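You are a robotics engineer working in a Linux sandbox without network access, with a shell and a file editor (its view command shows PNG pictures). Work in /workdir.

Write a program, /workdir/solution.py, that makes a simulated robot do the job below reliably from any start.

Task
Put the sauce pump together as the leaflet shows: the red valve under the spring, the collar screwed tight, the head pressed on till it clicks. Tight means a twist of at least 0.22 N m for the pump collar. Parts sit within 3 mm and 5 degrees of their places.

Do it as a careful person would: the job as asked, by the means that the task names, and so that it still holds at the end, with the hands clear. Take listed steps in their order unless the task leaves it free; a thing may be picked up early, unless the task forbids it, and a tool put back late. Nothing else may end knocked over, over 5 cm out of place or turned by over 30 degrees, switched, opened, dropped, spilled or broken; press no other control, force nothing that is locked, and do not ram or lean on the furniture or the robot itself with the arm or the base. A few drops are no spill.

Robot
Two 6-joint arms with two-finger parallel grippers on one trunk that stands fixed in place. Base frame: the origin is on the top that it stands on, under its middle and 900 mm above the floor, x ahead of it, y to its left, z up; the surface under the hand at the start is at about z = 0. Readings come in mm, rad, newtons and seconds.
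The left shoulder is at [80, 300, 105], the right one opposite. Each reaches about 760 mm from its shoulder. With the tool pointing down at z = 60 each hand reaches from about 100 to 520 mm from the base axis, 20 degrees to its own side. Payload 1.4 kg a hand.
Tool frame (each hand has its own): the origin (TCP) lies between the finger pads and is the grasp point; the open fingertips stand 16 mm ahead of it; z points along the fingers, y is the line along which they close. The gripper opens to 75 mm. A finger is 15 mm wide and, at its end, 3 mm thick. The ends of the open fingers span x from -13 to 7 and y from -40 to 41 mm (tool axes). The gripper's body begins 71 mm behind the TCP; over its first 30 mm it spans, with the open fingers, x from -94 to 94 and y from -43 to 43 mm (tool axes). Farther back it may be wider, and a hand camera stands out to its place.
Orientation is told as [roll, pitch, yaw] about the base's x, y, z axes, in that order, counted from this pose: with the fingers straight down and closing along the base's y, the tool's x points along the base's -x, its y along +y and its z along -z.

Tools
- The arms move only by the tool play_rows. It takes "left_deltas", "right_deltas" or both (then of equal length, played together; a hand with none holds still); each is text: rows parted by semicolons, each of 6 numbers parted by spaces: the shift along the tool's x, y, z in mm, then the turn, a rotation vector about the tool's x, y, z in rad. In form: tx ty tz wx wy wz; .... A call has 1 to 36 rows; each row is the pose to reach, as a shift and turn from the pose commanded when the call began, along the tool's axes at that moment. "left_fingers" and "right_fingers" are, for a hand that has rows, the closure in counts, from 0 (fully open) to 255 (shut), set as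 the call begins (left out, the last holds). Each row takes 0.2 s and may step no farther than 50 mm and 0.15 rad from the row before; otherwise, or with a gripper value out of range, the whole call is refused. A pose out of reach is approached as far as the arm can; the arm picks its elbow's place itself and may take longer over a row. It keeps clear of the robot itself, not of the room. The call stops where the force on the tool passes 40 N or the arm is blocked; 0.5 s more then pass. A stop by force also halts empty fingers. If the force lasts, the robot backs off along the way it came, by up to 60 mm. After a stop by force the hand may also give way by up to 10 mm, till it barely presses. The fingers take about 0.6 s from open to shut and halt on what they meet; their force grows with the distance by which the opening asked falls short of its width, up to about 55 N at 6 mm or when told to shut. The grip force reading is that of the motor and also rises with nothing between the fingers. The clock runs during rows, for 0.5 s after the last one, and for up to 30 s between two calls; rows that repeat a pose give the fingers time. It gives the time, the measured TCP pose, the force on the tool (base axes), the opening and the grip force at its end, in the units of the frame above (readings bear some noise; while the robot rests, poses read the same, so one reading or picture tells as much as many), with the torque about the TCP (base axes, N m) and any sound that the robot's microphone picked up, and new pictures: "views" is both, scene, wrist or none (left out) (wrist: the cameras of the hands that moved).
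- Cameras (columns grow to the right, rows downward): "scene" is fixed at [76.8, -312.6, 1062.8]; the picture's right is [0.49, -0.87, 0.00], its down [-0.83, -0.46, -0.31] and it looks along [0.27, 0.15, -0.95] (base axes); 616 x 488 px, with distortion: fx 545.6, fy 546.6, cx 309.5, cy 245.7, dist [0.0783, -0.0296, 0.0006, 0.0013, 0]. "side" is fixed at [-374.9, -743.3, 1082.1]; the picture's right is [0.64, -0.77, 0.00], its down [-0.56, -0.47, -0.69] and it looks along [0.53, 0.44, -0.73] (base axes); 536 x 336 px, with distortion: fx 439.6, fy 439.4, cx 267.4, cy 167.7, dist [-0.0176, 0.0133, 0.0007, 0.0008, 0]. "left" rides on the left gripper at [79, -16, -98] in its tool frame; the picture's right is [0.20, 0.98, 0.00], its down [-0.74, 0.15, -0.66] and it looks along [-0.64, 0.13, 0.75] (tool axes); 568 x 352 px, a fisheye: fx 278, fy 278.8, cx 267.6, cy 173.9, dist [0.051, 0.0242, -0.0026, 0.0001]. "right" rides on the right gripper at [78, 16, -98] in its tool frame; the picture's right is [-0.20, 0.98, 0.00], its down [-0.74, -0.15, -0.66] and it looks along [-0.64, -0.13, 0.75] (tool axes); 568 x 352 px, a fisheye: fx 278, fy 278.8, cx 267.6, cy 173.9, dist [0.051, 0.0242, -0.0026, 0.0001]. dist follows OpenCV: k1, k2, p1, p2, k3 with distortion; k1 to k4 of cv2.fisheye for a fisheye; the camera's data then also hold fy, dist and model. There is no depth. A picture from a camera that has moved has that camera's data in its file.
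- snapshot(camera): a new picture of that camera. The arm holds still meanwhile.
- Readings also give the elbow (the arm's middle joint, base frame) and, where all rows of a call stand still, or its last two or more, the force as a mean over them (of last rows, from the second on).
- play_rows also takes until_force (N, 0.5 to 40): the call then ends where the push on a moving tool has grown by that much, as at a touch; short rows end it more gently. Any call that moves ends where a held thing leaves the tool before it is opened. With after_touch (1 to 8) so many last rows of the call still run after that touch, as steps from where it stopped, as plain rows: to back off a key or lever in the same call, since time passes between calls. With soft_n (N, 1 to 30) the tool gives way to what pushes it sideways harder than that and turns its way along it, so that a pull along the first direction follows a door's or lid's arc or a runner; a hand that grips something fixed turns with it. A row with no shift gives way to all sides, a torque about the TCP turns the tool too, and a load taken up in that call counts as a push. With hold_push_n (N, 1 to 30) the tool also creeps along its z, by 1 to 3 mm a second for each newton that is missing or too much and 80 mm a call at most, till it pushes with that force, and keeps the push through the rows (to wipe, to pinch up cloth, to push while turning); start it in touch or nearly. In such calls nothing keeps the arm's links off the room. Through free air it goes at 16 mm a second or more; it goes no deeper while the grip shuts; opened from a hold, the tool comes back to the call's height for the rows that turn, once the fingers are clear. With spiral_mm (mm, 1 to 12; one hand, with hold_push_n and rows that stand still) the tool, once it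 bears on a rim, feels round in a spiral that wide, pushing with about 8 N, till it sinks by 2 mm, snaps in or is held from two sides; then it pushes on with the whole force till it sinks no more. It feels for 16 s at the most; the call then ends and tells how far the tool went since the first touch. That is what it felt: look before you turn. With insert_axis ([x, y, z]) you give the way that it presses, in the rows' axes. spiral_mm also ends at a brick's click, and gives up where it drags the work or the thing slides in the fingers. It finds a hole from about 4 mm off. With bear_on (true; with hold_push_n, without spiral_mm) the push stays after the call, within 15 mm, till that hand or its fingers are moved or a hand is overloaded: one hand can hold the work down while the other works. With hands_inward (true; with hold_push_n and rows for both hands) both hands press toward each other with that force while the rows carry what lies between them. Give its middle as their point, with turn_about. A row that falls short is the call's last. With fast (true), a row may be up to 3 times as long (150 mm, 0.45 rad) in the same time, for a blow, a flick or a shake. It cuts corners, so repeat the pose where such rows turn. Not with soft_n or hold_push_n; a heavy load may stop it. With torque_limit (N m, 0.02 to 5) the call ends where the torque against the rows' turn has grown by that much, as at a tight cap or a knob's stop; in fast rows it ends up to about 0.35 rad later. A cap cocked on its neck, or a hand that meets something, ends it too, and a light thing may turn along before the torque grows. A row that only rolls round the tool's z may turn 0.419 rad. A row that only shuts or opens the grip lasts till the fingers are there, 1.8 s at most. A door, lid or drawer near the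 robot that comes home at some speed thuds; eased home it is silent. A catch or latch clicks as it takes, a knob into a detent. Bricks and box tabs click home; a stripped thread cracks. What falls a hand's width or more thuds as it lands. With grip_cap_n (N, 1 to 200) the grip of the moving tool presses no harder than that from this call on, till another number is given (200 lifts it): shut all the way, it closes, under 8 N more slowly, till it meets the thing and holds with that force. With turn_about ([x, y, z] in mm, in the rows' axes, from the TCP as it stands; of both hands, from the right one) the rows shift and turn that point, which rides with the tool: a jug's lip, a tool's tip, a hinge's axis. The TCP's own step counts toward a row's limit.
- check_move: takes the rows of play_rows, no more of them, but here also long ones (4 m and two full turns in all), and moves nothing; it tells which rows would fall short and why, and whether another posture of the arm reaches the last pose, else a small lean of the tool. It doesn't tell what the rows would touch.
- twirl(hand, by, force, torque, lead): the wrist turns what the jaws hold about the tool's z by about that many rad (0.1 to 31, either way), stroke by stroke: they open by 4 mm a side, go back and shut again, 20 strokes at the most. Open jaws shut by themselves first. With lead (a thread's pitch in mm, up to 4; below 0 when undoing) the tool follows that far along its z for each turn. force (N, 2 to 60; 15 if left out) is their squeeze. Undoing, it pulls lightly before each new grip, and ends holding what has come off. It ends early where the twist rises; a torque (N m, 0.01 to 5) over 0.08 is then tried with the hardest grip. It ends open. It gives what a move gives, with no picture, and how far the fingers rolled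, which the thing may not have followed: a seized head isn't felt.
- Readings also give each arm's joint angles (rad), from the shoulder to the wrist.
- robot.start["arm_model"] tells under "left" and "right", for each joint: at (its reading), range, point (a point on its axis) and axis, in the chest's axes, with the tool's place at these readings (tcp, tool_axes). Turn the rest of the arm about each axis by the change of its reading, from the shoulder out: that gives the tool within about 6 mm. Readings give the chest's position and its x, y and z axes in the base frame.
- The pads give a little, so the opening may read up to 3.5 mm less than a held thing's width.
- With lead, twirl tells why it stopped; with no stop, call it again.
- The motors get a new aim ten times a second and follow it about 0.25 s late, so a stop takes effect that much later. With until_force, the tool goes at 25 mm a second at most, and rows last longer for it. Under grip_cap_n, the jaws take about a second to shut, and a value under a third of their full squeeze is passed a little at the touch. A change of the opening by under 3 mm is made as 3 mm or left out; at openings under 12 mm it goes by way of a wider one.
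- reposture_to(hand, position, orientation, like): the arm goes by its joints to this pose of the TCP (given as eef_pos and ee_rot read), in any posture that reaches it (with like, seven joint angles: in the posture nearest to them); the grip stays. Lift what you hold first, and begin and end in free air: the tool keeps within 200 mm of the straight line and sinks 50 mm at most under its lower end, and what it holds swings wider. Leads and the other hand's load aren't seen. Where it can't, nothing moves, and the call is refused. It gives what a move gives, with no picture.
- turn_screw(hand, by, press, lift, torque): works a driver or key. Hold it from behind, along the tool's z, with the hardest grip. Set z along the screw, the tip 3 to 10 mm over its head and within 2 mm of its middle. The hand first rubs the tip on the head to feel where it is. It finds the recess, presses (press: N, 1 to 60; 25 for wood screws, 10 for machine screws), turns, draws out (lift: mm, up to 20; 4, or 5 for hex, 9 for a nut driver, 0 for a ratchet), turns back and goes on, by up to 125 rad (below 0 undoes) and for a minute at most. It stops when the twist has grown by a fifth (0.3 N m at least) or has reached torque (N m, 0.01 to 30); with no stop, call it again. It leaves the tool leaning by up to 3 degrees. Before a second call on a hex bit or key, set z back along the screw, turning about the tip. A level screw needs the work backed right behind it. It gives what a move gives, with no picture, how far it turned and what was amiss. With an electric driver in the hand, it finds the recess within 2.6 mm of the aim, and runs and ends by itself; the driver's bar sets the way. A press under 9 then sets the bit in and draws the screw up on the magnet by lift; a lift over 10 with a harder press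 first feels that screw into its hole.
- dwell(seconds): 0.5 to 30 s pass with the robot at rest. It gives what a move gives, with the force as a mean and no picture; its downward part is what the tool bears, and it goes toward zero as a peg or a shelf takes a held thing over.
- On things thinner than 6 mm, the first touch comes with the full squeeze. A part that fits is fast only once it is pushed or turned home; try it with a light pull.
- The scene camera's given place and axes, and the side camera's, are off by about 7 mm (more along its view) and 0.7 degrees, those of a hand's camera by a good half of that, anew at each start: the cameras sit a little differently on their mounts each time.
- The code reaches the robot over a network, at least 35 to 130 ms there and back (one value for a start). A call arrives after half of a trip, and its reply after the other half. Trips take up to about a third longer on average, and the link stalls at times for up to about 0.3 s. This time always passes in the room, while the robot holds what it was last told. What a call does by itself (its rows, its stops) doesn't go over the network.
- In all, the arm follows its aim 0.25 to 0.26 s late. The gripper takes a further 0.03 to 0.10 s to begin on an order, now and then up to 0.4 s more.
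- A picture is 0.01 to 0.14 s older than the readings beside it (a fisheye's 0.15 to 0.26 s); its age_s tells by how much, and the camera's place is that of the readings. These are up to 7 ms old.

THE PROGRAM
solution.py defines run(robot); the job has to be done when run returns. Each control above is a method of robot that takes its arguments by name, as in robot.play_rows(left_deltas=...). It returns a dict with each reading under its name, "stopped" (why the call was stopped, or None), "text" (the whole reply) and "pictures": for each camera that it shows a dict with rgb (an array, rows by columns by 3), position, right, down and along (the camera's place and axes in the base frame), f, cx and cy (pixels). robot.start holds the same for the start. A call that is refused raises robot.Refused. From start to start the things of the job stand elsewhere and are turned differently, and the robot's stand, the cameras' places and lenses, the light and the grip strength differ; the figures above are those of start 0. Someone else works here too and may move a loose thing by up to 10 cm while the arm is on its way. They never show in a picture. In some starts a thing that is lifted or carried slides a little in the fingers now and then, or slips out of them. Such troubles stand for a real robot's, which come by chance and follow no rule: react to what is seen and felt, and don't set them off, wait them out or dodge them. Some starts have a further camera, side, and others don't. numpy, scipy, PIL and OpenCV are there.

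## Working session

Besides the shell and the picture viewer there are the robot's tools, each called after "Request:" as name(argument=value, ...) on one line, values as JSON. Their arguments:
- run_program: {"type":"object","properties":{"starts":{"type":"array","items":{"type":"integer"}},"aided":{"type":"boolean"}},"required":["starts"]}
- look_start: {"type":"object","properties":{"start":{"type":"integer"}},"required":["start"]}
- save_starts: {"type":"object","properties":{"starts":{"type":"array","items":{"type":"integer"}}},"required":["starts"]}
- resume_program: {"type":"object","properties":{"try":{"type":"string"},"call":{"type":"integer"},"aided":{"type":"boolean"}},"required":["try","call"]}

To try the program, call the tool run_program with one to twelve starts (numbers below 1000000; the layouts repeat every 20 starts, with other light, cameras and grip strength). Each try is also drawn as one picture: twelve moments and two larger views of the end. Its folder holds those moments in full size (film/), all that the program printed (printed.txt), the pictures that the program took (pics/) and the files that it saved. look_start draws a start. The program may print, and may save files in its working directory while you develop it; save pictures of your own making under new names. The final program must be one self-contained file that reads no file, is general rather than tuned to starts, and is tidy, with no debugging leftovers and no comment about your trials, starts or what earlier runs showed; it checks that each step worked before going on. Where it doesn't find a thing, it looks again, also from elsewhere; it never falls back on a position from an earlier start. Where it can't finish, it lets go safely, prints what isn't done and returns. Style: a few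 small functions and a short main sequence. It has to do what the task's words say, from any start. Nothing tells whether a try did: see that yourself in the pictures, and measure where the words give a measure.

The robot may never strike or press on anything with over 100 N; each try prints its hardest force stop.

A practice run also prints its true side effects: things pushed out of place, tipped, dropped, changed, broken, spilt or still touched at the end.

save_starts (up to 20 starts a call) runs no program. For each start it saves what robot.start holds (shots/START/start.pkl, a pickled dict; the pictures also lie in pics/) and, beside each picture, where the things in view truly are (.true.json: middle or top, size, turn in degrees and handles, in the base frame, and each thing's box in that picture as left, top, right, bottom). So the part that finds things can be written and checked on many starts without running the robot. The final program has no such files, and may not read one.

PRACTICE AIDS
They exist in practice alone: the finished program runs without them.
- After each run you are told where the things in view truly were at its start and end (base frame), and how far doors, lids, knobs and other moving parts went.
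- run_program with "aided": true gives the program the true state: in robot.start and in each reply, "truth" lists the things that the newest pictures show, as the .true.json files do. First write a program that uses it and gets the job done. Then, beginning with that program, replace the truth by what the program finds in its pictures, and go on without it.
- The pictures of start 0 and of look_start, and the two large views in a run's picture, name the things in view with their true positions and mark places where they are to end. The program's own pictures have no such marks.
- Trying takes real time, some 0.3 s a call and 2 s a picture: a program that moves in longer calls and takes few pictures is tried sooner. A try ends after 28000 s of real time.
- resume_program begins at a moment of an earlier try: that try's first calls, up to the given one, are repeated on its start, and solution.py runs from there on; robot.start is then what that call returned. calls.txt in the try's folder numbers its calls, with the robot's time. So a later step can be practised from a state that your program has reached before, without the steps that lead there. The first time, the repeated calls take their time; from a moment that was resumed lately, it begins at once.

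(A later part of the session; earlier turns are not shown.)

```bash
cd /workdir; cat src/g_work.py
```

```text
# ---------------------------------------------------------------- handling parts

def plan_carry(bench, part):
    """The best way to take the part to the pump, or else to a place on the board from which there is one."""
    def starts_from(pose):
        return [(arm, start, ease_at_rest(arm, start, grasps, np.isfinite(grasps.merits), things))
                for arm in bench.arms for start in same_poses(part, pose)]

    def to_pump(starts):
        return best_carry(part, grasps, starts, bench.crock.pose,
                          lambda arm, wanted: ease_at_pump(arm, part, bench.crock.pose, grasps, wanted, things))

    grasps, things = grasps_of(part, bench.arms[0].model.mount), bench.things(part)
    starts = starts_from(part.pose)
    carry = to_pump(starts)
    if np.isfinite(carry.score):
        return carry, True
    spins = turn(Z, np.arange(0, 360, 45) * DEG)
    ways = [*spins[:8 // min(part.turns, 8)], *(spins @ turn(Y, 90 * DEG))[:8 * (part.turns == 24)]]
    for spot in free_spots(part, bench.board, things):
        ends = [resting(part, shift(spot) @ way @ shift(-part.middle), bench.board) for way in ways]
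        carries = [best_carry(part, grasps, starts, end, lambda arm, wanted: ease_at_rest(arm, end, grasps, wanted, things))
                   for end in ends]
        for carry in sorted(carries, key=lambda carry: -carry.score):
            if np.isfinite(carry.score) and np.isfinite(to_pump(starts_from(carry.end)).score):
                return carry, False
    raise Trouble(f"the {part.name} lies where no hand can take it")


def approach(bench, arm, tool, thing, covers, point):
    """Brings the open hand near a tool pose; returns the move by which its own camera corrects a point of a thing."""
    bench.park(bench.rig.other(arm))
    bench.travel(arm, arm.model.solve(tool @ shift(-BACK_OFF * Z)), opening=75)
    pose, score = glimpse(bench.look(arm.name), thing, point, covers + [bench.board])
    move = place(pose @ shift(point)) - place(thing.pose @ shift(point))
    if score < 0.18 or norm(move) > 9:
        raise Trouble(f"the {thing.name} is not where it was")
    return shift(move)


def close_on(arm, tool, width):
    arm.slide(tool @ shift(-14 * Z), opening=min(75, width + SPARE))
    arm.settle(tool, PINCH, 0.8, 6)
    arm.grip(0)
    if not -5 < arm.opening() - width < 3:
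        raise Trouble("the fingers did not close on the part as they should")


def take(bench, part, carry):
    arm = carry.arm
    start = approach(bench, arm, carry.start @ carry.tool, part.at(carry.start), bench.covers(part),
                     place(carry.tool @ shift(PINCH))) @ carry.start
    close_on(arm, start @ carry.tool, carry.width)
    hold = inv(arm.pose()) @ start
    arm.load, arm.source, arm.hold = part, start, shift(-Y * place(hold @ carry.tool @ shift(PINCH))[1]) @ hold


def let_go(arm):
    arm.load = None
    arm.grip(min(75, arm.opening() + SPARE))
    arm.slide(arm.pose() @ shift(-BACK_OFF * Z))


def set_down(bench, arm, pose):
    tool = pose @ inv(arm.hold)
    bench.travel(arm, arm.model.solve(shift(LIFT * Z) @ tool))
    arm.settle(shift(12 * Z) @ tool, PINCH, 0.8)
    arm.lower(shift(-3 * Z) @ tool, PINCH, 5)
    let_go(arm)


def watch(bench, arm, height):
    """Sets the other arm's camera on the pump, at right angles to this arm's."""
    target, other = place(bench.crock.pose @ shift(height * Z)), bench.rig.other(arm)
    side = np.cross(Z, place(arm.pose() @ arm.model.mount) - target)
    side *= np.sign(side @ (place(other.model.links(other.joints())[0]) - target))
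    if not bench.take_post(other, target, 22 if height > 150 else 32, 170, side):
        raise Trouble("the other hand cannot watch the pump")


def both_views(bench, arm):
    return [bench.look(arm.name), bench.look(bench.rig.other(arm).name)]


def sight_part(views, part, pivot, covers):
    """A part's pose in two pictures, of which the second is made to agree with the first; None if they do not show it."""
    for wide in (1, 3):
        pose, _ = glimpse(views[0], part, pivot, covers, 1.5 * wide, 1.5 * wide)
        other, _ = glimpse(views[1], part.at(pose), pivot, covers, 2 + wide, 2 * wide)
        second = views[1].moved(shift(place((pose - other) @ shift(pivot))))
        loose = freedoms((0.7, 0.7, 0.7), (2 * wide, 2 * wide, 2 * (part.turns < 24)), pivot)
        pose, score = fit([views[0], second], part.at(pose), loose, covers, (1, 0.4, 0.15), 0.2)
        if score > 0.27 - 0.02 * wide:
            views[1] = second
            return pose
    return None


def sight_target(bench, views, target, point):
    """Finds a point of a part of the pump in two pictures; the plunger may lean by itself, all else moves as one."""
    covers, wobbly = bench.covers(target), target.name == "plunger"
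    for wide in (1, 2.5):
        loose = freedoms(wide * np.array([2.5, 2.5, 1.5]), wide * (2.5 * (X + Y) if wobbly else 1.5 * (target.turns < 24) * Z), 10 * Z)
        pose, score = fit(views, target, loose, covers)
        if score > 0.22:
            break
    if score < 0.1 or target is bench.crock and norm(place(pose - target.pose)) > 9:
        raise Trouble(f"the {target.name} is not where it was")
    if target is not bench.crock:  # its glaze mirrors the board, so it shows less exactly from here than from above
        seen = [place(glimpse(view, target.at(pose), point, covers, 1.5, wobbly)[0] @ shift(point)) for view in views]
        pose = shift(cross_sights(views, seen) - place(pose @ shift(point))) @ pose
        if wobbly:
            target.pose = pose
        else:
            bench.move_pump(pose @ inv(target.pose))


def sight(bench, arm, gate, entered=False):
    """With both hands' cameras: brings the poses of the held part and of its gate's target up to date, as this arm has them."""
    part, views = arm.load, both_views(bench, arm)
    pose = sight_part(views, part, place(inv(arm.hold) @ shift(PINCH))[2] * Z, bench.covers(part))
    if pose is not None:
        part.pose, arm.hold = pose, inv(arm.pose()) @ pose
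        if not (entered and gate.target == "crock"):
            sight_target(bench, views, bench.parts[gate.target], gate.other * Z)
    elif not entered:
        raise Trouble(f"the {part.name} is not in the fingers as it should be")


def offset(bench, part, gate):
    """Where the part's rim is, seen from the rim that it has to pass."""
    return place(part.pose @ shift(gate.own * Z)) - place(bench.parts[gate.target].pose @ shift(gate.other * Z))


def tool_at(bench, arm, gate, spin, away):
    """The tool's pose that holds the part upright, with its rim this far from the gate's."""
    upright = shift(-place(bench.crock.pose)) @ bench.crock.pose @ spin
    return shift(place(bench.parts[gate.target].pose @ shift(gate.other * Z)) + away) @ upright @ shift(-gate.own * Z) @ inv(arm.hold)


def line_up(bench, arm, gate, spin, aside):
    """Brings the held part just over a gate."""
    away = aside + HOVER * Z
    for within in gate.within * np.array([1, 1.5, 2, 2]):
        arm.settle(tool_at(bench, arm, gate, spin, away), place(arm.hold @ shift(gate.own * Z)), 0.8 * gate.within)
        sight(bench, arm, gate)
        if norm((offset(bench, arm.load, gate) - away) * [1, 1, 0.25]) < within and tilt(arm.load.pose) < 2.5 * DEG:
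            break


def enter(bench, arm, gate, spin):
    """Lowers the held part through a gate, feeling about if it meets the rim; tells whether it is through."""
    part, point = arm.load, place(arm.hold @ shift(gate.own * Z))
    arm.nudge(point, np.outer([0.4, 0.8, 1, 1], -(offset(bench, part, gate)[2] + 2) * Z))
    for radius, force in [(0, 7), (3, 7), (5, 7)] + [(0, gate.force)] * (gate.force > 7):
        if radius:
            arm.wiggle(point, radius)
        goal = tool_at(bench, arm, gate, spin, offset(bench, part, gate) * [1, 1, 0] - gate.depth * Z)
        if arm.lower(goal, point, force) < 0.3 * gate.depth:
            break
    sight(bench, arm, gate, entered=True)
    return offset(bench, part, gate)[2] < -0.55 * gate.depth


def insert(bench, arm, spin):
    """Leads the held part through its gates, lifting it and looking again whenever it stays on a rim."""
    part = arm.load
    bench.travel(arm, arm.model.solve(bench.crock.pose @ spin @ shift((part.mouth + ARRIVAL) * Z) @ inv(arm.hold)))
    watch(bench, arm, part.mouth)
    sight(bench, arm, part.gates[0])
    for gate in part.gates:
        for attempt in range(6):
            aside = np.sqrt(max(attempt - 1, 0)) * turn(Z, 2.4 * attempt)[:3, 0] / 2
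            turned = spin @ turn(Z, DEG * np.sign(attempt) * (-1) ** attempt * (part.name == "lid"))
            line_up(bench, arm, gate, turned, aside)
            if enter(bench, arm, gate, turned):
                break
            arm.slide(shift((HOVER + 3 - offset(bench, part, gate)[2]) * Z) @ arm.pose())
        else:
            raise Trouble(f"the {part.name} does not go in")


def push_down(bench, arm, spin):
    """Takes the held part down the pump as far as the fingers can, leaves it there and looks how it sits."""
    part, low = arm.load, lowest_hold(arm.load, inv(arm.hold))
    goal = bench.crock.pose @ spin @ shift((low - 12 * (low == part.seat)) * Z)
    goal = shift(place(part.pose - goal) * [1, 1, 0]) @ goal
    arm.lower(goal @ inv(arm.hold), place(arm.hold), part.force)
    let_go(arm)
    if part.name not in SUNK:
        inspect(bench, arm, part)


def inspect(bench, arm, part):
    """Finds how a part sits on the pump, against the collar or the lid."""
    mark = bench.parts["collar" if bench.parts["collar"] in bench.fitted else "lid"]
    watch(bench, arm, (part.seat + part.grips[0][0] + mark.seat + 20) / 2)
    views, pivot, height = both_views(bench, arm), 20 * Z, max(bench.height(part), part.seat)
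    if part is not mark:
        part.pose = bench.crock.pose @ turn(Z, yaw(inv(bench.crock.pose) @ part.pose)) @ shift(height * Z)
    pose = sight_part(views, mark, pivot, bench.covers(mark))
    if pose is None:
        raise Trouble(f"the {mark.name} is not where it should be")
    if part is not mark:
        move = shift(place((pose - mark.pose) @ shift(pivot)))
        bench.move_pump(move)
        loose = freedoms((1, 1, 4), (part.lean / 2, part.lean / 2, 3 * (part.turns < 24)), part.middle)
        pose, score = fit(views, part.at(move @ part.pose), loose, bench.covers(part), (1, 0.4, 0.15), 0.3)
        if score < 0.15:
            raise Trouble(f"the {part.name} is not to be seen on the pump")
    part.pose = pose


def bring(bench, part):
    """Puts a loose part on the pump, or else lays it where that can be done from."""
    carry, to_pump = plan_carry(bench, part)
    take(bench, part, carry)
    carry.arm.slide(shift(LIFT * Z) @ carry.arm.pose(), 8)
    if to_pump:
        spin = inv(bench.crock.pose) @ carry.end
        insert(bench, carry.arm, spin)
        push_down(bench, carry.arm, spin)
    else:
        set_down(bench, carry.arm, carry.end)
        bench.survey_again(part)


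def push_again(bench, part):
    """Takes a new hold of a part that is on the pump but not home."""
    grasps, things, crock = grasps_of(part, bench.arms[0].model.mount), bench.things(part), bench.crock.pose
    start = part.pose if part.turns < 24 else crock @ shift(bench.height(part) * Z)
    end = crock @ turn(Z, yaw(inv(crock) @ start) - wrap(yaw(inv(crock) @ start), 2 * np.pi / part.turns))
    deep = np.isfinite(grasps.merits) & (lowest_hold(part, grasps.tools) < part.seat + 3)
    carry = best_carry(replace(part, turns=1), grasps, [(arm, start, ease_at_rest(arm, start, grasps, deep, things)) for arm in bench.arms],
                       end, lambda arm, wanted: ease_at_pump(arm, part, end, grasps, wanted, things))
    if not np.isfinite(carry.score):
        raise Trouble(f"no hand can push the {part.name} home")
    take(bench, part, carry)
    push_down(bench, carry.arm, inv(crock) @ end)


def press(bench, part):
    """Presses on the barrel's rim with the fingertips, or with shut fingers on what sticks out of it."""
    lid, clear, low = bench.parts["lid"], bench.height(part) + part.length + 20, BARREL_TOP - 6
    opening, things = 0 if part.name in SUNK else 24, bench.things(part, bench.parts["barrel"], bench.parts["valve"])
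    options = axis_grasps(bench.arms, place(bench.crock.pose @ shift(np.c_[[clear + 6, low + 12]] * Z)), 30, things)
    arm, tools, scores = max(options, key=lambda option: option[2].max())
    if not np.isfinite(scores.max()):
        raise Trouble(f"no hand can press on the {part.name}")
    tool = tools[scores.argmax()]
    bench.move_pump(approach(bench, arm, tool, lid, bench.covers(lid), 20 * Z))
    aim = shift(place(bench.crock.pose - tool @ shift(FINGERTIP))) @ tool
    arm.slide(shift(clear * Z) @ aim, opening=opening)
    arm.settle(shift((clear - 8) * Z) @ aim, FINGERTIP)
    left = arm.lower(shift(low * Z) @ aim, FINGERTIP, part.force)
    part.pose = bench.crock.pose @ shift((low + left - 2 - part.length) * Z)
    arm.slide(shift(15 * Z) @ arm.pose())
    arm.slide(arm.pose() @ shift(-35 * Z), opening=75)
    if part.name not in SUNK:
        inspect(bench, arm, part)


def screw_tight(bench, collar):
    """Turns the collar stroke by stroke, with the hand leaning past the stem, until it takes a firm twist."""
    def sweep(option):
        runs = np.isfinite(np.tile(option[2], 2))
        lengths = [np.argmin(np.append(runs[start:start + 25], False)) for start in range(72)]
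        start = max(range(72), key=lambda start: (lengths[start], np.tile(option[2], 2)[start:start + lengths[start]].sum()))
        return option[0], option[1][np.arange(start, start + lengths[start])[::-1] % 72]

    options = axis_grasps(bench.arms, [place(bench.crock.pose @ shift(127 * Z))], 58, bench.things(collar))
    arm, tools = max(map(sweep, options), key=lambda option: len(option[1]))
    if len(tools) < 6:
        raise Trouble("no hand has room to turn the collar")
    tools = approach(bench, arm, tools[len(tools) // 2], collar, bench.covers(collar), collar.middle) @ tools
    path, at = arm.model.solve(tools), len(tools) // 2
    arm.slide(tools[at], opening=58)
    for _ in range(int(1700 / (5 * len(tools) - 5))):
        arm.play([*path[at::-1], path[0], path[0]])
        arm.settle(tools[0], PINCH, 0.8)
        arm.grip(0)
        arm.slide(shift(-1.5 * Z) @ arm.pose())
        at, twist = 0, 0.0
        while at < len(path) - 1 and twist < TIGHT:
            count = min(6 if twist < 0.2 else 1, len(path) - 1 - at)
            arm.play([*(arm.joints() + path[at + 1:at + 1 + count] - path[at])[[*range(count), -1, -1]]], torque_limit=0.3)
            at, twist = max(at + 1, norm(path - arm.joints(), axis=1).argmin()), arm.reading("torque")[2]
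        arm.grip(58)
        if twist >= TIGHT:
            arm.slide(arm.pose() @ shift(-BACK_OFF * Z), opening=75)
            collar.pose = bench.crock.pose @ shift((collar.seat + 1) * Z)
            return arm
    raise Trouble("the collar does not come tight")


def is_home(bench, part):
    local = inv(bench.crock.pose) @ part.pose
    level = abs(local[2, 2]) > np.cos(part.lean * DEG)
    return bench.height(part) < part.seat + part.spare and level and (part.turns > 1 or abs(yaw(local)) < 3 * DEG)


def free_hands(bench):
    """Leaves what a hand holds on the pump if it is there, or else where it came from."""
    for arm in bench.arms:
        if arm.load and not bench.on_pump(arm.load):
            arm.slide(shift(LIFT * Z) @ arm.pose())
            set_down(bench, arm, arm.source)
        elif arm.load or arm.opening() < 70:
            let_go(arm)


def mount(bench, part):
    """Gets a part into its place, and looks afresh whenever something goes wrong on the way."""
    troubled = False
    for _ in range(10):
        try:
            if troubled:
                free_hands(bench)
                bench.survey_again(part)
            troubled, tight = False, part.name != "collar"
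            if not bench.on_pump(part):
                bring(bench, part)
            elif part.name in ("barrel", *SUNK):
                press(bench, part)
            elif part.name == "collar" and bench.height(part) < part.free:
                inspect(bench, screw_tight(bench, part), part)
                tight = True
            else:
                push_again(bench, part)
            if bench.on_pump(part) and is_home(bench, part) and tight:
                part.pose = bench.crock.pose @ shift(part.seat * Z)
                bench.fitted.append(part)
                return
        except Trouble as trouble:
            print(f"Looking again, as {trouble}.")
            troubled = True
    raise Trouble(f"the {part.name} would not go into its place")
```

```bash
cd /workdir; cat src/c_see.py src/d_calib.py
```

```text
# ---------------------------------------------------------------- seeing

ANY = (-9, -8, 8, 9)
COLOURS = {  # for warmth, pinkness and brightness: where the likeness begins, is full, is still full, and ends
    "blue": ((-9, -8, -0.35, 0), ANY, ANY),
    "cream": ((0, 0.15, 0.44, 0.56), (-0.36, -0.24, -0.06, 0.03), (-0.9, -0.4, 8, 9)),
    "pale": ((-0.35, -0.1, 0.42, 0.56), (-0.36, -0.24, 0.06, 0.15), (-0.9, -0.4, 8, 9)),
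    "white": ((-0.25, -0.03, 0.15, 0.33), (-0.2, -0.09, 0.02, 0.12), (-0.5, -0.05, 8, 9)),
    "red": (ANY, (0.2, 0.55, 8, 9), ANY),
    "yellow": (ANY, (-9, -8, -0.45, -0.22), ANY),
    "brown": ((0.03, 0.25, 8, 9), (-0.05, 0.06, 0.35, 0.55), (-9, -8, 0.1, 0.5)),
    "black": ((-0.42, -0.15, 0.17, 0.42), (-0.22, -0.09, 0.07, 0.17), (-9, -8, -0.25, 0.2)),
    "coil": ((-9, -8, 0.35, 0.7), (-0.3, -0.15, 0.08, 0.2), ANY),
    "hole": (ANY, ANY, (-9, -8, -2.5, 0.8)),
    "steel": (ANY, ANY, ANY)}
STEPS = {"coil": 0.6, "hole": 0.12}  # these are told by a fall of their likeness across the edge


def ramp(value, low, high):
    return np.clip((value - low) / (high - low), 0, 1)


def blur(image, width):
    return cv2.GaussianBlur(image.astype(np.float32), (0, 0), width)


def likeness(view, colour):
    """For each pixel, from 0 to 1, how well it could be a surface of that colour; a coil is told by its glitter."""
    if colour not in view.maps:
        balanced = blur(view.picture["rgb"] * view.balance, 2.5 if colour == "coil" else 0.7)
        red, green, blue = np.moveaxis(np.log((balanced + 8) / 128), -1, 0)
        shares = [np.interp(measure, knots, (0, 1, 1, 0))
                  for measure, knots in zip((red - blue, red + blue - 2 * green, green), COLOURS[colour])]
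        if colour == "coil":
            grey = blur(np.sqrt(view.picture["rgb"].mean(2) / 255), 0.5)
            closed, opened = (cv2.morphologyEx(grey, kind, np.ones((7, 7))) for kind in (cv2.MORPH_CLOSE, cv2.MORPH_OPEN))
            glitter = blur(closed - opened, 1)
            shares.append(ramp(glitter + cv2.morphologyEx(glitter, cv2.MORPH_OPEN, np.ones((6, 6))), 0.04, 0.26))
        view.maps[colour] = np.prod(shares, axis=0).astype(np.float32)
    return view.maps[colour]


def shown(view, points, covers):
    """Whether the points lie in the picture with none of the covers before them."""
    pixels, (rows, columns, _) = view.project(points), view.picture["rgb"].shape
    inside = (pixels > 3).all(-1) & (pixels < [columns - 4, rows - 4]).all(-1)
    for cover in covers + hands(view):
        inside[inside] = ~cover.hides(place(view.pose), points[inside])
    return inside


@dataclass
class Edges:
    """Points of a thing's outline in one picture: their places in the thing's frame, their pixels and outward normals,
    the length of outline that each stands for, and from 0 to 1 how much the picture looks like that edge at OFFSETS."""
    local: np.ndarray
    pixels: np.ndarray
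    normals: np.ndarray
    lengths: np.ndarray
    signs: np.ndarray

    def moves(self, view, pose, camera=None):
        """By how many pixels each point moves outwards when the thing takes this pose."""
        return ((view.project(apply(pose, self.local), camera) - self.pixels) * self.normals).sum(-1)


def edge_signs(view, colour, pixels, normals, offsets):
    lines, beside = pixels[:, None] + offsets[:, None] * normals[:, None], normals[:, None, ::-1] * [1, -1]
    inside, outside = (sample(likeness(view, colour), lines + k * normals[:, None]) for k in (-2, 2))
    gate = ramp(inside - outside, 0, STEPS[colour]) if colour in STEPS else inside * (1 - 0.6 * outside)
    image = likeness(view, colour) if colour == "coil" else view.linear
    profiles = sum(sample(image, lines + k * beside) for k in (-1, 0, 1)).reshape(*inside.shape, -1) / 3
    change = norm(np.gradient(profiles, 0.5, axis=1), axis=-1) / (norm(profiles, axis=-1) + 0.3)
    crest = cv2.dilate(np.nan_to_num(change), np.ones((1, 7)))
    return np.nan_to_num(gate * (change / (crest + 1e-6)) ** 2 * crest / (crest + 0.025))


def find_edges(view, thing, covers, offsets):
    found = [(np.zeros((0, 3)), np.zeros((0, 2)), np.zeros((0, 2)), np.zeros(0), np.zeros((0, len(offsets))))]
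    for colour, local, outwards, along in thing.outline(place(view.pose)):
        points, outwards, along = apply(thing.pose, local), outwards @ thing.pose[:3, :3].T, along @ thing.pose[:3, :3].T
        kept = shown(view, points, covers) & shown(view, points + 1.5 * unit(outwards), covers)
        if kept.any():
            pixels, normals = pixels_across(view, points[kept], outwards[kept], unit(along[kept]))
            lengths = norm(view.project((points + along)[kept]) - pixels, axis=1)
            found.append((local[kept], pixels, normals, lengths, edge_signs(view, colour, pixels, normals, offsets)))
    return Edges(*map(np.concatenate, zip(*found)))


def fit(views, thing, freedoms, covers, scales=(1, 0.3), slack=0.6):
    """The pose near the thing's own in which its outline best lies on edges in the pictures, and what share of it does.

    Each freedom is a row of shift and turn, in the thing's frame, by about which the pose may be off;
    the pictures may disagree by about slack mm."""
    random, best = np.random.default_rng(0), np.zeros(len(freedoms))
    for scale in scales:
        if not views:
            return thing.pose, 0.0
        poses = thing.pose @ from_row((best + 0.01 * np.eye(len(best) + 1, len(best), -1)) @ freedoms)
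        nearest = min(norm(place(view.pose) - place(poses[0])) / view.picture["f"] for view in views)
        spread = max(norm(to_row(from_row(freedoms))[:, :3], axis=1).max(), 40 * abs(freedoms[:, 3:]).max())
        count = int(np.clip(5 * scale * spread / nearest, 10, 160))
        edges = [find_edges(view, thing.at(poses[0]), covers, np.arange(-count, count + 1) / 2) for view in views]
        slopes = 200 * np.hstack([edge.moves(view, poses[1:]) for edge, view in zip(edges, views)]).astype(np.float32)
        lengths, signs = np.hstack([edge.lengths for edge in edges]), np.vstack([edge.signs for edge in edges])
        if lengths.sum() < 20:
            return poses[0], 0.0
        steps, middles = np.zeros((1, len(best))), np.arange(len(signs)) * signs.shape[1] + count + 0.5
        for noise in scale * 0.55 ** np.arange(7):
            width = max(0.25 * noise * np.median(norm(slopes, axis=0)), slack / nearest)
            soft = cv2.GaussianBlur(cv2.dilate(signs, np.ones((1, 2 * int(width) + 1))), (0, 1), width + 0.3)
            tries = steps[random.integers(len(steps), size=500)] + noise * random.normal(size=(500, len(best)))
            tries = np.vstack([steps, tries])
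            totals = soft.take((middles + np.clip(tries.astype(np.float32) @ slopes, -count, count)).astype(int)) @ lengths
            order = np.argsort(1.5 * ((best + tries) ** 2).sum(1) - totals)[:15]
            steps = tries[order]
        best = best + steps[0]
    return thing.pose @ from_row(best @ freedoms), totals[order[0]] / (lengths.sum() + 30)


def freedoms(shifts, turns, pivot=0 * Z, axes=np.eye(3)):
    """Shifts along three axes and turns about them in degrees, with the turns about the pivot; all in a thing's frame."""
    turned = np.array(turns)[:, None] * DEG * axes
    rows = np.block([[np.array(shifts)[:, None] * axes, 0 * axes], [np.cross(pivot, turned), turned]])
    return rows[rows.any(1)]


def glimpse(view, thing, point, covers, reach=3.0, sway=0.0):
    """The pose of a thing as this one picture shows it, and how well it fits; it may sway about a point of its own."""
    ray = unit(place(thing.pose @ shift(point)) - place(view.pose))
    across = unit(np.cross(Z, ray))
    axes = np.array([across, np.cross(ray, across), ray]) @ thing.pose[:3, :3]
    square = thing.name in ("crock", "lid")
    loose = np.vstack([freedoms((reach, reach, 1 + square), (0, 0, sway), point, axes), freedoms(0 * Z, 1.5 * square * Z, point)])
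    return fit([view], thing, loose, covers, (1, 0.4, 0.15), 0.2)


def cross_sights(views, points):
    """The place that each view shows at its point. Up and down in the pictures count little, as ends show less exactly than sides."""
    rays = unit(np.array(points) - [place(view.pose) for view in views])
    across = unit(np.cross(Z, rays))
    rows = np.vstack([across, 0.12 * np.cross(rays, across), 0.04 * rays])
    return np.linalg.lstsq(rows, (rows * np.tile(points, (3, 1))).sum(1), rcond=None)[0]


def find_board(scene):
    points = np.transpose(grid(np.arange(50, 650, 5), np.arange(-650, 650, 5), [BOARD_TOP]))
    blue = np.nan_to_num(sample(likeness(scene, "blue"), scene.project(points))).reshape(120, -1)
    middle = points[cv2.blur(blue, (124, 52), borderType=cv2.BORDER_CONSTANT).argmax()]
    board = Thing("board", BOARD, shift(middle * [1, 1, 0]))
    pose, score = fit([scene], board, freedoms((25, 25, 15), (0, 0, 3)), [])
    if score < 0.15:
        raise Trouble("the board is not in sight")
    return board.at(shift(-pose[2, 3] * Z) @ pose)


def resting(part, pose, board):
    """The pose, raised or lowered until the part just lies on the board or the top."""
    points = apply(pose, np.vstack([solid.skin for solid in part.solids]))
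    floor = BOARD_TOP * (board.distance(points * [1, 1, 0] + 6 * Z) < 0)
    return shift((floor - points[:, 2]).max() * Z) @ pose


def likely_places(views, part, board, covers):
    """Where over the board and beside it the pictures agree on the part's colour, the best first."""
    body, step = part.solids[0], 4
    size = np.ptp(body.corners, axis=0)
    flat = apply(board.pose, np.transpose(grid(np.arange(-220, 210, step), np.arange(-400, 400, step), [0])))
    votes = []
    for height in np.linspace(size.min() / 2, BOARD_TOP + body.centre[2], 3):
        points = flat + height * Z
        seen = np.array([shown(view, points, covers) / norm(points - place(view.pose), axis=1) for view in views])
        likes = np.nan_to_num([sample(likeness(view, body.colour), view.project(points)) for view in views])
        share = ((seen * likes).sum(0) / (seen.sum(0) + 0.002)).reshape(-1, 200)
        votes.append(blur(share ** 2, size[0] / 5 / step) - 0.7 * blur(share ** 2, size[0] / step))
    votes = np.max(votes, axis=0)
    peaks = ((votes == cv2.dilate(votes, np.ones((int(size[0] / step) | 1,) * 2))) & (votes > 0.02)).ravel()
    for cover in covers:
        peaks[peaks] = cover.distance(flat[peaks] + (BOARD_TOP + 7) * Z) > 4
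    order = np.argsort(-votes.ravel()[peaks])
    return flat[peaks][order], votes.ravel()[peaks][order]


def best_views(views, point, covers, count):
    seeing = [view for view in views if shown(view, point[None], covers)[0]]
    return sorted(seeing, key=lambda view: norm(place(view.pose) - point) / view.picture["f"])[:count]


def ways_to_lie(part, point, board):
    """Poses in which a part may rest about here: upright, tipped over the board's rim, or on its side."""
    around = np.arange(12) * 30 * DEG
    spins = turn(Z, around[:3] if part.name in ("crock", "lid") else around if part.name == "head" else around[:1])
    turns, size = [spins], np.ptp(part.solids[0].corners, axis=0)
    rim, ahead, left = board.distance(point + np.array([0 * X, X, Y]) + 6 * Z)
    if size[0] < 60 and size[2] < 30 and -8 < rim < size[0] / 2:
        turns.append(turn(unit(np.array([rim - left, ahead - rim, 0])), 24 * DEG) @ spins)
    if part.turns == 24:
        turns.append(turn(Z, around[:6] if part.reversible else around) @ turn(Y, (72 if size[2] > 60 else 90) * DEG))
    return [resting(part, shift(point) @ turned @ shift(-part.solids[0].centre), board) for turned in np.vstack(turns)]


def refit(views, part, pose, board, covers, reach=4.0):
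    """Fits a part's pose to the nearest pictures; it is taken to lie flat unless it fits much better aslant."""
    views, covers = best_views(views, place(pose @ shift(part.middle)), covers, 8), covers + [board]
    pose, score = fit(views, part.at(pose), freedoms([reach] * 3, (8, 8, 8 * (part.turns < 24)), part.middle), covers)
    level = turn(unit(np.cross(Z, pose[:3, 2])) @ pose[:3, :3], -wrap(tilt(pose), 90 * DEG))
    flat = resting(part, pose @ shift(part.middle) @ level @ shift(-part.middle), board)
    spin = 5 * (part.turns < 24 or abs(flat[2, 2]) < 0.5)
    flat, flat_score = fit(views, part.at(flat), freedoms((reach / 2, reach / 2, 1), spin * Z, part.middle, flat[:3, :3]), covers)
    return (flat, flat_score) if flat_score > 0.88 * score else (pose, 0.88 * score)


def find(views, part, board, covers):
    """Poses that the part may be in, each with how well it fits, the best first."""
    size = np.ptp(part.solids[0].corners, axis=0)
    places, votes = likely_places(views, part, board, covers)
    loose, found = freedoms(np.clip(size / 4, 4, 25), (10, 10, 15 * (part.turns < 24)), part.middle), []
    for point, vote in zip(places[:8], votes):
        if vote < 0.25 * votes[0] or any(score > 0.47 for _, score in found):
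            break
        near = best_views(views, point + (BOARD_TOP + part.middle[2]) * Z, covers, 5)
        rough = [fit(near, part.at(pose), loose, covers + [board], (1, 0.4)) for pose in ways_to_lie(part, point, board)]
        fine = [refit(views, part, pose, board, covers, size.max() / 20 + 2) for pose, _ in best_first(rough)[:2]]
        found.append(best_first(fine)[0])
    return best_first(found)


def find_near(views, part, poses, covers):
    """The best fit of a part near any of these poses."""
    loose = freedoms((2, 2, 4), (4, 4, 10 * (part.turns < 24)), part.middle)
    return best_first([fit(best_views(views, place(pose @ shift(part.length * Z)), covers, 6), part.at(pose), loose, covers)
                       for pose in poses])[0]


def best_first(fits):
    return sorted(fits, key=lambda result: -result[1])


def label_shares(views, crock, covers):
    """For each of the crock's four sides, how much of a dark label's border the pictures show there; NaN if they cannot."""
    around = unit(np.transpose(grid([0], np.linspace(-1, 1, 12), np.linspace(-1, 1, 12))))
    border, shares = around / abs(around).max(1, keepdims=True), []
    for side in crock.pose @ turn(Z, np.arange(4) * 90 * DEG):
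        inner, outer = (apply(side, [57, 0, 53] + border * size) for size in ([0, 30, 18], [0, 44, 32]))
        steps = [np.zeros(0)]
        for view in (view for view in views if unit(place(view.pose) - place(side @ shift(53 * Z))) @ side[:3, 0] > 0.3):
            inside, outside = (sample(blur(view.picture["rgb"][..., 1], 0.7), view.project(points)) for points in (inner, outer))
            steps.append(ramp(outside / (inside + 1), 1.15, 1.5)[shown(view, inner, covers) & shown(view, outer, covers)])
        shares.append(np.hstack(steps).mean() if len(np.hstack(steps)) > 70 else np.nan)
    return np.array(shares)
# ---------------------------------------------------------------- calibration

# Looks over the top for the left arm, mirrored for the right: x, y, z, then heading, lean and roll in degrees.
LOOKS = [(250, 280, 230, 0, 35, 0), (370, 330, 200, -35, 30, 0), (380, 120, 250, -10, 40, 25),
         (260, 60, 170, -60, 15, 0), (330, -60, 190, -30, 35, -25), (270, 170, 220, 10, 50, 0),
         (340, 180, 160, -55, 25, 30), (300, 40, 240, -10, 35, -30)]
# Straight edges of a finger in the tool's frame, y counted from its inner face: start, end, outward direction.
FINGER_EDGES = np.array([[(5.94, 2.6, 14.53), (6.57, 6.93, -12.85), Y], [(6.57, 6.93, -12.85), (7.23, 16.75, -38), Y],
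                         [(5.94, 0, 14.53), (5.94, 2.6, 14.53), Z], [(-6.11, 0, 14.53), (-18.63, 0, 0.53), -Y],
                         [(-18.63, 0, 0.53), (-57.09, 2.13, -45), -Y]])
ARM_SPREAD = np.array([0.01, 0.012, 0.012, 0.04, 0.04, 0.04, 2.5, 2.5, 3.5, 0.004, 0.004, 0.004, 0.003, 2, 2, 1.2])
SCENE_SPREAD = np.array([7, 7, 15, 0.01, 0.01, 0.01])
STRAY_SPREAD = np.array([0.05, 0.1, 0.1, 0.1, 0.1, 0.1]) * DEG
BOARD_SPREAD = np.array([30, 30, 0.01, 1e-5, 1e-5, 0.05])


def finger_edge_errors(arm, views):
    """Finds the open fingers in an arm's pictures; returns their pixel errors as a function of the mount's error."""
    grey = np.quantile([view.picture["rgb"].mean(2) for view in views], 0.7, axis=0)
    image = cv2.GaussianBlur(np.minimum(grey / 255, 0.7) ** 2.2, (0, 0), 0.7).astype(np.float32)
    edges = [(start + share * (end - start) + views[0].hands[arm.name][1] / 2 * Y, outwards, unit(end - start))
             for start, end, outwards in FINGER_EDGES for share in np.linspace(0.15, 0.85, 2 + int(norm(end - start) / 4))]
    points, outwards, along = np.moveaxis(np.concatenate([edges, np.array(edges) * [1, -1, 1]]), 1, 0)
    mount_error = np.zeros(6)
    for spread in (12, 8, 5, 3, 2, 1.5):
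        pixels, normals = pixels_across(views[0], points, outwards, along, arm.drawn_mount @ from_row(mount_error))
        offsets = np.arange(-2.5 * spread - 1, 2.5 * spread + 1.1, 0.5)
        profiles = sample(image, pixels[:, None] + offsets[:, None] * normals[:, None])
        found, strength = strongest_step(np.gradient(profiles, axis=1), offsets, spread)
        weights = np.minimum(strength / 0.01, 1) * 3 / spread

        def errors(error, pixels=pixels, normals=normals, found=found, weights=weights):
            moved = views[0].project(points, arm.drawn_mount @ from_row(error)) - pixels
            return weights * ((moved * normals).sum(1) - found)

        mount_error = ARM_SPREAD[6:12] * robust_step(lambda x: errors(x * ARM_SPREAD[6:12]), mount_error / ARM_SPREAD[6:12])
    return errors


def rim_errors(view, board, spread):
    """Finds the board's rim within about spread mm; returns its pixel errors as a function of board's and camera's pose."""
    reach = max(1.5, spread * view.picture["f"] / norm(place(board.pose) - place(view.pose)))
    offsets = np.arange(-2 * reach - 2, 2 * reach + 2.1, 0.5)
    edges = find_edges(view, board, [], offsets)
    found, strength = strongest_step(edges.signs, offsets, reach)
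    return lambda pose, camera: ramp(strength, 0.1, 0.5) / reach * (edges.moves(view, pose, camera) - found)


def match_features(views):
    """Indices of two views and the two rays, for each feature that both of them show."""
    sift, features, matches = cv2.SIFT_create(contrastThreshold=0.015), [], []
    for view in views:
        brightest = np.max([other.picture["rgb"].mean(2) for other in views if other.camera == view.camera], axis=0)
        beside_fingers = cv2.erode((brightest > 110).astype(np.uint8), np.ones((11, 11)))
        grey = cv2.cvtColor(view.picture["rgb"], cv2.COLOR_RGB2GRAY)
        spots, codes = sift.detectAndCompute(grey, None if view.camera == "scene" else beside_fingers)
        features.append((view.rays(cv2.KeyPoint_convert(spots) - 0.25), np.sqrt(codes / codes.sum(1, keepdims=True))))
    for i, j in itertools.combinations(range(len(views)), 2):
        distance = 1 - features[i][1] @ features[j][1].T
        partner, nearest = distance.argmin(1), np.partition(distance, 1, axis=1)
        clear = (nearest[:, 0] < 0.6 * nearest[:, 1]) & (distance.argmin(0)[partner] == np.arange(len(partner)))
        matches += [(i, j, features[i][0][k], features[j][0][partner[k]]) for k in np.nonzero(clear)[0]]
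    return [np.array(column) for column in zip(*matches)]


def ray_errors(cameras, matches):
    """For each matched feature: by how many pixels its two rays miss each other."""
    first, second, u, v = matches
    u, v = np.einsum("nab,nb->na", cameras[first, :3, :3], u), np.einsum("nab,nb->na", cameras[second, :3, :3], v)
    base = place(cameras[second]) - place(cameras[first])
    a, b = np.cross(base, u), np.cross(base, v)
    return 278 * (a * v).sum(1) / np.sqrt((a * a).sum(1) + (b * b).sum(1))


def calibrate(rig, views, board):
    """Finds the errors of arms and cameras that make all pictures agree; corrects the views and the board."""
    spreads = [ARM_SPREAD, ARM_SPREAD, SCENE_SPREAD, BOARD_SPREAD, np.tile(STRAY_SPREAD, len(views))]
    fingers = [finger_edge_errors(arm, [view for view in views if view.camera == name]) for name, arm in rig.arms.items()]
    matches, first_board = match_features(views), board.pose
    joints = {name: np.array([view.joints[name] for view in views]) for name in rig.arms}
    drawn = np.array([camera_pose(view.picture) for view in views])

    def state(scaled):
        *arms, scene, moved, stray = np.split(scaled * np.concatenate(spreads), np.cumsum([len(s) for s in spreads[:-1]]))
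        models = {name: ArmModel(arm.side, arm.drawn_mount, error) for (name, arm), error in zip(rig.arms.items(), arms)}
        poses = {name: model.tool(joints[name] + stray.reshape(-1, 6)) @ model.mount for name, model in models.items()}
        poses["scene"] = drawn @ from_row(scene)
        cameras = np.array([poses[view.camera][k] for k, view in enumerate(views)])
        return models, scene, cameras, first_board @ from_row(moved)

    def residuals(scaled):
        models, _, cameras, board_pose = state(scaled)
        mounts = [errors(model.error[6:12]) for errors, model in zip(fingers, models.values())]
        edges = [errors(board_pose, camera) for errors, camera in zip(rims, cameras)]
        return np.concatenate([ray_errors(cameras, matches) / tolerance, *mounts, *edges])

    scaled = np.zeros(sum(map(len, spreads)))
    for tolerance, edge_spread in ((30, 0), (12, 0), (5, 0), (2.5, 0), (2, 8), (2, 4), (1.5, 2), (1.5, 1)):
        rims = [rim_errors(view, board, edge_spread) for view in views if edge_spread]
        scaled = robust_step(residuals, scaled)
        models, rig.scene_error, cameras, board.pose = state(scaled)
        for view, camera in zip(views, cameras):
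            view.pose = camera
            view.hands = {name: (model.tool(view.joints[name]), view.hands[name][1]) for name, model in models.items()}
    for name, arm in rig.arms.items():
        arm.model = models[name]


def balance_colours(rig, views, board):
    """Sets each camera's gains so that the board looks the same to all."""
    points = apply(board.pose, np.transpose(grid(np.arange(-120, 121, 8), np.arange(-300, 301, 8), [BOARD_TOP])))
    for camera, gains in rig.balance.items():
        colours = np.vstack([sample(blur(view.picture["rgb"], 1), view.project(points[shown(view, points, [])]))
                             for view in views if view.camera == camera])
        gains[:] = BOARD_COLOUR / np.median(colours[colours[:, 2] > 1.15 * colours[:, 0] + 3], axis=0)
    for view in views:
        view.maps.clear()
```

```bash
cd /workdir; cat src/e_plan.py src/f_job.py
```

```text
# ---------------------------------------------------------------- planning

PINCH = np.array([-1.0, 0, 8])  # the point of the pads that is laid on a part's axis
FINGERTIP = np.array([0, 0, 14.5])
TIGHT = 0.42  # the twist that is given to the collar, in N m
BACK_OFF, LIFT, SPARE = 55.0, 35.0, 18.0  # the way in along the fingers, the way up, and the opening beyond a part's width
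HOVER = 5.0  # how high over a rim a part is lined up with it
ARRIVAL = 16.0  # how high over the pump a part is brought before it is looked at
HEADINGS = 24


@dataclass
class Grasps:
    """Ways to hold a part, as arrays over heading and kind: the tool in the part's frame, the width held, and merit."""
    tools: np.ndarray
    widths: np.ndarray
    merits: np.ndarray


def grasps_of(part, mount):
    """Those in which the camera at this mount sees what the part goes into are the better ones."""
    heading, rank, lean = grid(np.arange(HEADINGS) * 2 * np.pi / HEADINGS, range(len(part.grips)), np.arange(-105, 106, 10) * DEG)
    height, width = np.array(part.grips, float)[rank].T
    tools = tool_pose(height[:, None] * Z, heading, lean) @ shift(-PINCH)
    fits = clearance(hand(tools, width[:, None] + 3), [part.at(np.eye(4))]) > 0.7
    below = place(inv(tools @ mount) @ shift(-12 * Z))
    unseen = ramp(abs(np.arctan2(below[:, 1], below[:, 2])), 28 * DEG, 36 * DEG)
    merits = np.where(fits, -rank - abs(abs(lean) - 20 * DEG) / (15 * DEG) - (lean < 0) - 4 * unseen, -np.inf)
    return Grasps(*(values.reshape(HEADINGS, -1, *values.shape[1:]) for values in (tools, width, merits)))


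def ease(arm, stations, wanted, obstacles):
    """How comfortably the arm takes all stations, each a pair of tool poses and openings; -inf where it cannot."""
    joints = [arm.model.solve(tools[wanted]) for tools, _ in stations]
    slack = np.min([room(q) for q in joints], axis=0)
    gaps = np.where(slack > 0.04, 10.0, 0)
    for q, (_, openings) in zip(joints, stations):
        open_ = gaps > 3
        if open_.any():
            movers = limbs(arm, q[open_], np.minimum(openings[wanted][open_, None], 75))
            gaps[open_] = np.minimum(gaps[open_], clearance(movers, obstacles, 10.0))
    scores = np.full(wanted.shape, -np.inf)
    scores[wanted] = np.where(gaps > 3, np.minimum(slack, 0.3) / 0.1 + gaps / 2, -np.inf)
    return scores


def ease_at_rest(arm, pose, grasps, wanted, obstacles):
    """For taking a part up from this pose, or setting it down there."""
    tools, opening = pose @ grasps.tools, grasps.widths + SPARE
    stations = [(tools, opening), (tools @ shift(-0.4 * BACK_OFF * Z), opening), (tools @ shift(-BACK_OFF * Z), opening + 75),
                (shift(LIFT * Z) @ tools, grasps.widths)]
    return ease(arm, stations, wanted, obstacles)


def lowest_hold(part, tools):
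    """How far down on the pump the part can be carried, with the tool held like this in the part's frame."""
    fingertips = apply(tools, FINGER[:6])[..., 2].min(-1)
    return np.maximum(part.seat, (part.mouth if part.peg else part.seat) + 1.5 - fingertips)


def ease_at_pump(arm, part, crock, grasps, wanted, obstacles):
    height = lowest_hold(part, grasps.tools)
    low, high = crock @ shift(height[..., None] * Z) @ grasps.tools, crock @ shift((part.mouth + ARRIVAL) * Z) @ grasps.tools
    opening = grasps.widths + SPARE
    stations = [(low, opening), (high, grasps.widths), (low @ shift(-BACK_OFF * Z), opening)]
    return ease(arm, stations, wanted & (height <= part.free), obstacles)


def same_poses(part, pose):
    return [pose] + part.reversible * [pose @ shift(2 * part.middle) @ turn(X, np.pi)]


@dataclass
class Carry:
    """One taking up and setting down: the part as it lies and as it is to lie, and the tool in its frame."""
    score: float
    arm: Arm
    start: np.ndarray
    end: np.ndarray
    tool: np.ndarray
    width: float


def best_carry(part, grasps, starts, end, ease_at_end):
    """Starts are triples of arm, pose and ease; ease_at_end gives it for an arm and the grasps that are wanted."""
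    period, carries = HEADINGS // part.turns, []
    for arm, start, taking in starts:
        wanted = np.tile(np.isfinite(taking).reshape(-1, period, taking.shape[1]).any(0), (part.turns, 1))
        putting = ease_at_end(arm, wanted)
        scores = np.array([taking + grasps.merits + np.roll(putting, -k * period, 0) for k in range(part.turns)])
        k, *best = np.unravel_index(scores.argmax(), scores.shape)
        carries.append(Carry(scores.max(), arm, start, end @ turn(Z, k * 2 * np.pi / part.turns),
                             grasps.tools[tuple(best)], grasps.widths[tuple(best)]))
    return max(carries, key=lambda carry: carry.score)


def free_spots(part, board, things):
    """Places on the board with room all round for the part and a hand, the roomiest first."""
    spots = apply(board.pose, np.transpose(grid(np.arange(-80, 81, 20), np.arange(-250, 251, 25), [BOARD_TOP])))
    gaps = np.min([thing.distance(spots + 14 * Z) for thing in things if thing.name not in ("top", "board")], axis=0)
    gaps, chosen = np.minimum(gaps, 90) - norm(spots - place(part.pose), axis=1) / 20, []
    for spot in spots[np.argsort(-gaps)]:
        if all(norm(spot - other) > 90 for other in chosen):
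            chosen.append(spot)
    return chosen[:4]


def axis_grasps(arms, points, opening, obstacles):
    """For each arm and lean: the tool poses all round that pinch the first point, and how comfortably it takes all points."""
    for arm, lean in itertools.product(arms, (15, 22, 30)):
        tools = [tool_pose(point, np.arange(72) * 5 * DEG, lean * DEG) @ shift(-PINCH) for point in points]
        stations = [(poses, np.full(72, opening)) for poses in (*tools, tools[0] @ shift(-BACK_OFF * Z))]
        yield arm, tools[0], ease(arm, stations, np.ones(72, bool), obstacles)


def route(arm, goal, obstacles):
    """Joints to pass on a free way to the goal: straight, or raised at the shoulder, or by ever wider detours."""
    def gaps(path):
        movers = limbs(arm, path, arm.opening())
        if arm.load:
            movers.append(arm.load.at(arm.model.tool(path) @ arm.hold))
        return clearance(movers, obstacles, 20.0)

    def free(a, b):
        path = arm.between(a, b, 12)
        from_ends = norm(place(arm.model.tool(path))[:, None] - place(arm.model.tool(ends)), axis=-1)
        return room(b) > 0.02 and (gaps(path) >= np.minimum((at_ends - 3 + 0.1 * from_ends).min(1), 14)).all()

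    ends, random = np.array([arm.joints(), goal]), np.random.default_rng(0)
    at_ends, trees = gaps(ends), [[[ends[0]]], [[goal]]]
    if free(*ends):
        return [goal]
    for attempt in range(240):
        own, other = trees[attempt % 2], trees[1 - attempt % 2]
        way = own[random.integers(len(own)) * (attempt > 20)]
        stop = way[-1] - min(0.12 * (attempt // 2 + 1), 0.6) * np.eye(6)[1] if attempt < 10 else \
            way[-1] + random.normal([0, -0.2, 0, 0, 0, 0], 0.3)
        if free(way[-1], stop):
            own.append(way + [stop])
            for rest in sorted(other, key=lambda rest: norm(rest[-1] - stop))[:3]:
                if free(stop, rest[-1]):
                    return (own[-1] + rest[::-1])[::1 - 2 * (attempt % 2)][1:]
    raise Trouble(f"the {arm.name} arm has no free way")


def lookouts(arm, target, distances):
    """Joints from which the arm's camera sees a point just beyond its fingertips; with the camera's places."""
    heading, lean, roll, distance = grid(np.arange(0, 360, 12) * DEG, np.arange(5, 70, 10) * DEG,
                                         np.arange(-100, 101, 50) * DEG, distances)
    eye = place(arm.model.mount)
    joints = arm.model.solve(tool_pose(target, heading, lean, roll) @ shift(-eye - distance[:, None] * unit(55 * Z - eye)))
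    joints = joints[room(joints) > 0.08]
    return joints, place(arm.model.tool(joints) @ arm.model.mount)
# ---------------------------------------------------------------- the work top

def parked(arm):
    return solve_joints(arm.side, tool_pose([60, 560 * arm.side, 240], 90 * DEG * arm.side, 25 * DEG))


class Bench:
    """What is known of the work top and of the pump so far, and ways to learn more."""

    def __init__(self, robot):
        self.rig, self.parts = Rig(robot), pump_parts()
        self.arms, self.crock = list(self.rig.arms.values()), self.parts["crock"]
        self.board, self.views, self.fixtures, self.fitted = None, [], [], []

    def covers(self, *without):
        return [part for part in self.parts.values() if part.pose is not None and part not in without]

    def things(self, *without):
        """All that the arms keep clear of; while a part is missing, it may stand anywhere."""
        missing = [part.length for part in self.parts.values() if part.pose is None]
        unknown = [Thing("unknown", [box((-230, 200), (-400, 400), (0, max(missing) + 18))], self.board.pose)] if missing else []
        known = [replace(part, berth=0.5) if part in self.fitted else part for part in self.covers(*without)]
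        return self.fixtures + unknown + known

    def obstacles(self, arm):
        other = self.rig.other(arm)
        upper_arm = Thing("upper arm", UPPER_ARM_SOLIDS, other.model.links(other.joints())[0])
        return self.things(arm.load) + limbs(other, other.joints(), other.opening()) + [upper_arm]

    def travel(self, arm, joints, **options):
        arm.swing(*route(arm, joints, self.obstacles(arm)), **options)

    def park(self, *arms):
        for arm in arms:
            if abs(arm.joints() - parked(arm)).max() > 0.1:
                self.travel(arm, parked(arm), opening=75)

    def look(self, camera):
        self.views.append(self.rig.look(camera))
        return self.views[-1]

    def take_post(self, arm, target, down, near, side=None):
        """Sets the arm's camera on the target, as nearly as may be that many degrees above it, that near, and on that side."""
        joints, eyes = lookouts(arm, target, near + np.array([0, 35, 80, 140]))
        lines, obstacles = unit(eyes - target), self.obstacles(arm)
        costs = abs(np.arcsin(lines[:, 2]) / DEG - down) / 15 + norm(eyes - target, axis=1) / 70 + abs(joints[:, 5]) / 4
        if side is not None:
            costs += 2.5 * norm(unit(lines[:, :2]) - unit(side[:2]), axis=1)
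        for cover in obstacles:
            costs += 5 * cover.hides(target, eyes) * (cover.distance(target[None]) > 6)
        joints = joints[np.argsort(costs)]
        for begin in range(0, len(joints), 60):
            clear = clearance(limbs(arm, joints[begin:begin + 60], 75), obstacles, 26.0) > 25
            if clear.any():
                self.travel(arm, joints[begin + clear.argmax()], opening=75)
                return True
        return False

    def look_round(self, target, down=45, near=190):
        """Takes two near pictures of a place, from the left and from the right."""
        for side in (1, -1):
            arm = self.arms[int(target[1] + 170 * side < 0)]
            self.park(self.rig.other(arm))
            if self.take_post(arm, target, down, near, side * Y - 0.8 * X):
                self.look(arm.name)

    def calibrate(self):
        for arm in self.arms:
            heading = -arm.side * arm.joints()[0]
            raised = tool_pose(place(shift([60, 300 * arm.side, 240]) @ turn(Z, heading) @ shift(280 * X)), heading, 25 * DEG)
            arm.swing(solve_joints(arm.side, raised), parked(arm), opening=75)
        self.board = find_board(self.look("scene"))
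        for arm in self.arms:
            looks = np.array(LOOKS) * [1, arm.side, 1, arm.side * DEG, DEG, arm.side * DEG]
            stops = solve_joints(arm.side, tool_pose(looks[:, :3], *looks[:, 3:].T))
            for joints in stops:
                arm.swing(joints)
                self.look(arm.name)
            arm.swing(stops[0], parked(arm))
        calibrate(self.rig, self.views, self.board)
        balance_colours(self.rig, self.views, self.board)
        self.fixtures = fixtures(self.board)

    def scan(self, down=55):
        """Takes pictures of the whole board from above."""
        self.park(*self.arms)
        self.look("scene")
        spots = place(self.board.pose @ shift(np.outer([270, 90, -90, -270], Y)))
        for arm in self.arms:
            for spot in spots[::arm.side]:
                if arm.side * spot[1] > -200 and self.take_post(arm, spot, down, 290):
                    self.look(arm.name)
            self.park(arm)

    def locate(self, part, hints=()):
        """Finds a part in the pictures so far; while they leave doubt, looks nearer and from elsewhere."""
        part.pose = None
        for attempt, sure in enumerate((0.38, 0.32, 0.3, 0.27, 0.24)):
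            found = find(self.views, part, self.board, self.covers())
            if len(hints):
                pose, score = find_near(self.views, part, hints, self.covers() + [self.board])
                found = best_first([(pose, 1.3 * score)] + [other for other in found if norm(place(other[0] - pose)) > 25])
            if found and found[0][1] > sure + 0.5 * max([score - 0.25 for _, score in found[1:]] + [0]):
                part.pose = found[0][0]
                return
            if attempt == 2 or not found:
                self.scan(35 + 8 * attempt)
            for pose, _ in found[:1 + (attempt > 0)]:
                self.look_round(place(pose @ shift(part.middle)), 55 - 6 * attempt)
        raise Trouble(f"the {part.name} is nowhere to be seen")

    def find_label(self):
        """Turns the crock's frame so that its x points to the label."""
        for _ in range(4):
            shares = label_shares(self.views, self.crock, self.covers(self.crock))
            guesses = np.where(np.isnan(shares), 0.33, shares)
            if np.sort(guesses)[-1] > np.sort(guesses)[-2] + 0.15:
                self.crock.pose = self.crock.pose @ turn(Z, guesses.argmax() * 90 * DEG)
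                return
            for side in np.argsort(-guesses)[:2]:
                face = self.crock.pose @ turn(Z, side * 90 * DEG) @ shift([65, 0, 45])
                arm = self.arms[int(face[1, 3] + 400 * face[1, 0] < 0)]
                self.park(self.rig.other(arm))
                if self.take_post(arm, place(face), 35, 220, face[:3, 0]):
                    self.look(arm.name)
        raise Trouble("the crock's label is not to be seen")

    def survey(self):
        self.calibrate()
        self.scan()
        self.parts["plunger"].pose = self.board.pose @ shift(PLUNGER_SOCKET)
        for name in ("crock", "lid", "barrel", "collar", "head", "first ring", "second ring", "valve", "spring"):
            self.locate(self.parts[name])
        self.find_label()

    def survey_again(self, handled):
        """Takes new pictures, and looks for the part that was handled last and for all that is no longer where it was."""
        hidden, hints = handled.name in SUNK and handled.pose is not None and self.on_pump(handled), []
        if not hidden:
            hints, handled.pose = [handled.pose] * (handled.pose is not None), None
        self.views.clear()
        self.scan()
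        if self.fitted:
            self.find_pump()
        for part in self.covers(*self.fitted, handled, *[self.crock] * bool(self.fitted)):
            pose, score = refit(self.views, part, part.pose, self.board, self.covers(part))
            part.pose = None if score < 0.15 else pose if score > 0.3 else part.pose
        if self.crock.pose is None:
            self.locate(self.crock)
            self.find_label()
        heights = np.arange(handled.mouth, handled.mouth - handled.length / 2 if handled.name in SUNK else handled.seat - 7, -8)
        for part in self.parts.values():
            if part.pose is None:
                self.locate(part, hints + list(self.crock.pose @ shift(heights[:, None] * Z)) if part is handled else [])

    def find_pump(self):
        """Follows the pump by its lid, in case that it was pushed."""
        lid = self.parts["lid"]
        self.look_round(place(lid.pose))
        near = best_views(self.views, place(lid.pose @ shift([30, 30, 12])), [], 6)
        pose, score = fit(near, lid, freedoms((8, 8, 1.5), 5 * Z), self.covers(lid))
        if score < 0.15:
            raise Trouble("the pump is not where it was")
        self.move_pump(pose @ inv(lid.pose))

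    def on_pump(self, part):
        local = inv(self.crock.pose) @ part.pose
        return norm(local[:2, 3]) < 7 and abs(local[2, 2]) > 0.95 and part.seat - 15 < self.height(part) < part.mouth - 2.5

    def height(self, part):
        """Of the part's lower end, counted from the crock's underside."""
        return min((inv(self.crock.pose) @ pose)[2, 3] for pose in same_poses(part, part.pose))

    def move_pump(self, move):
        for part in {self.crock, *self.fitted}:
            part.pose = move @ part.pose
```

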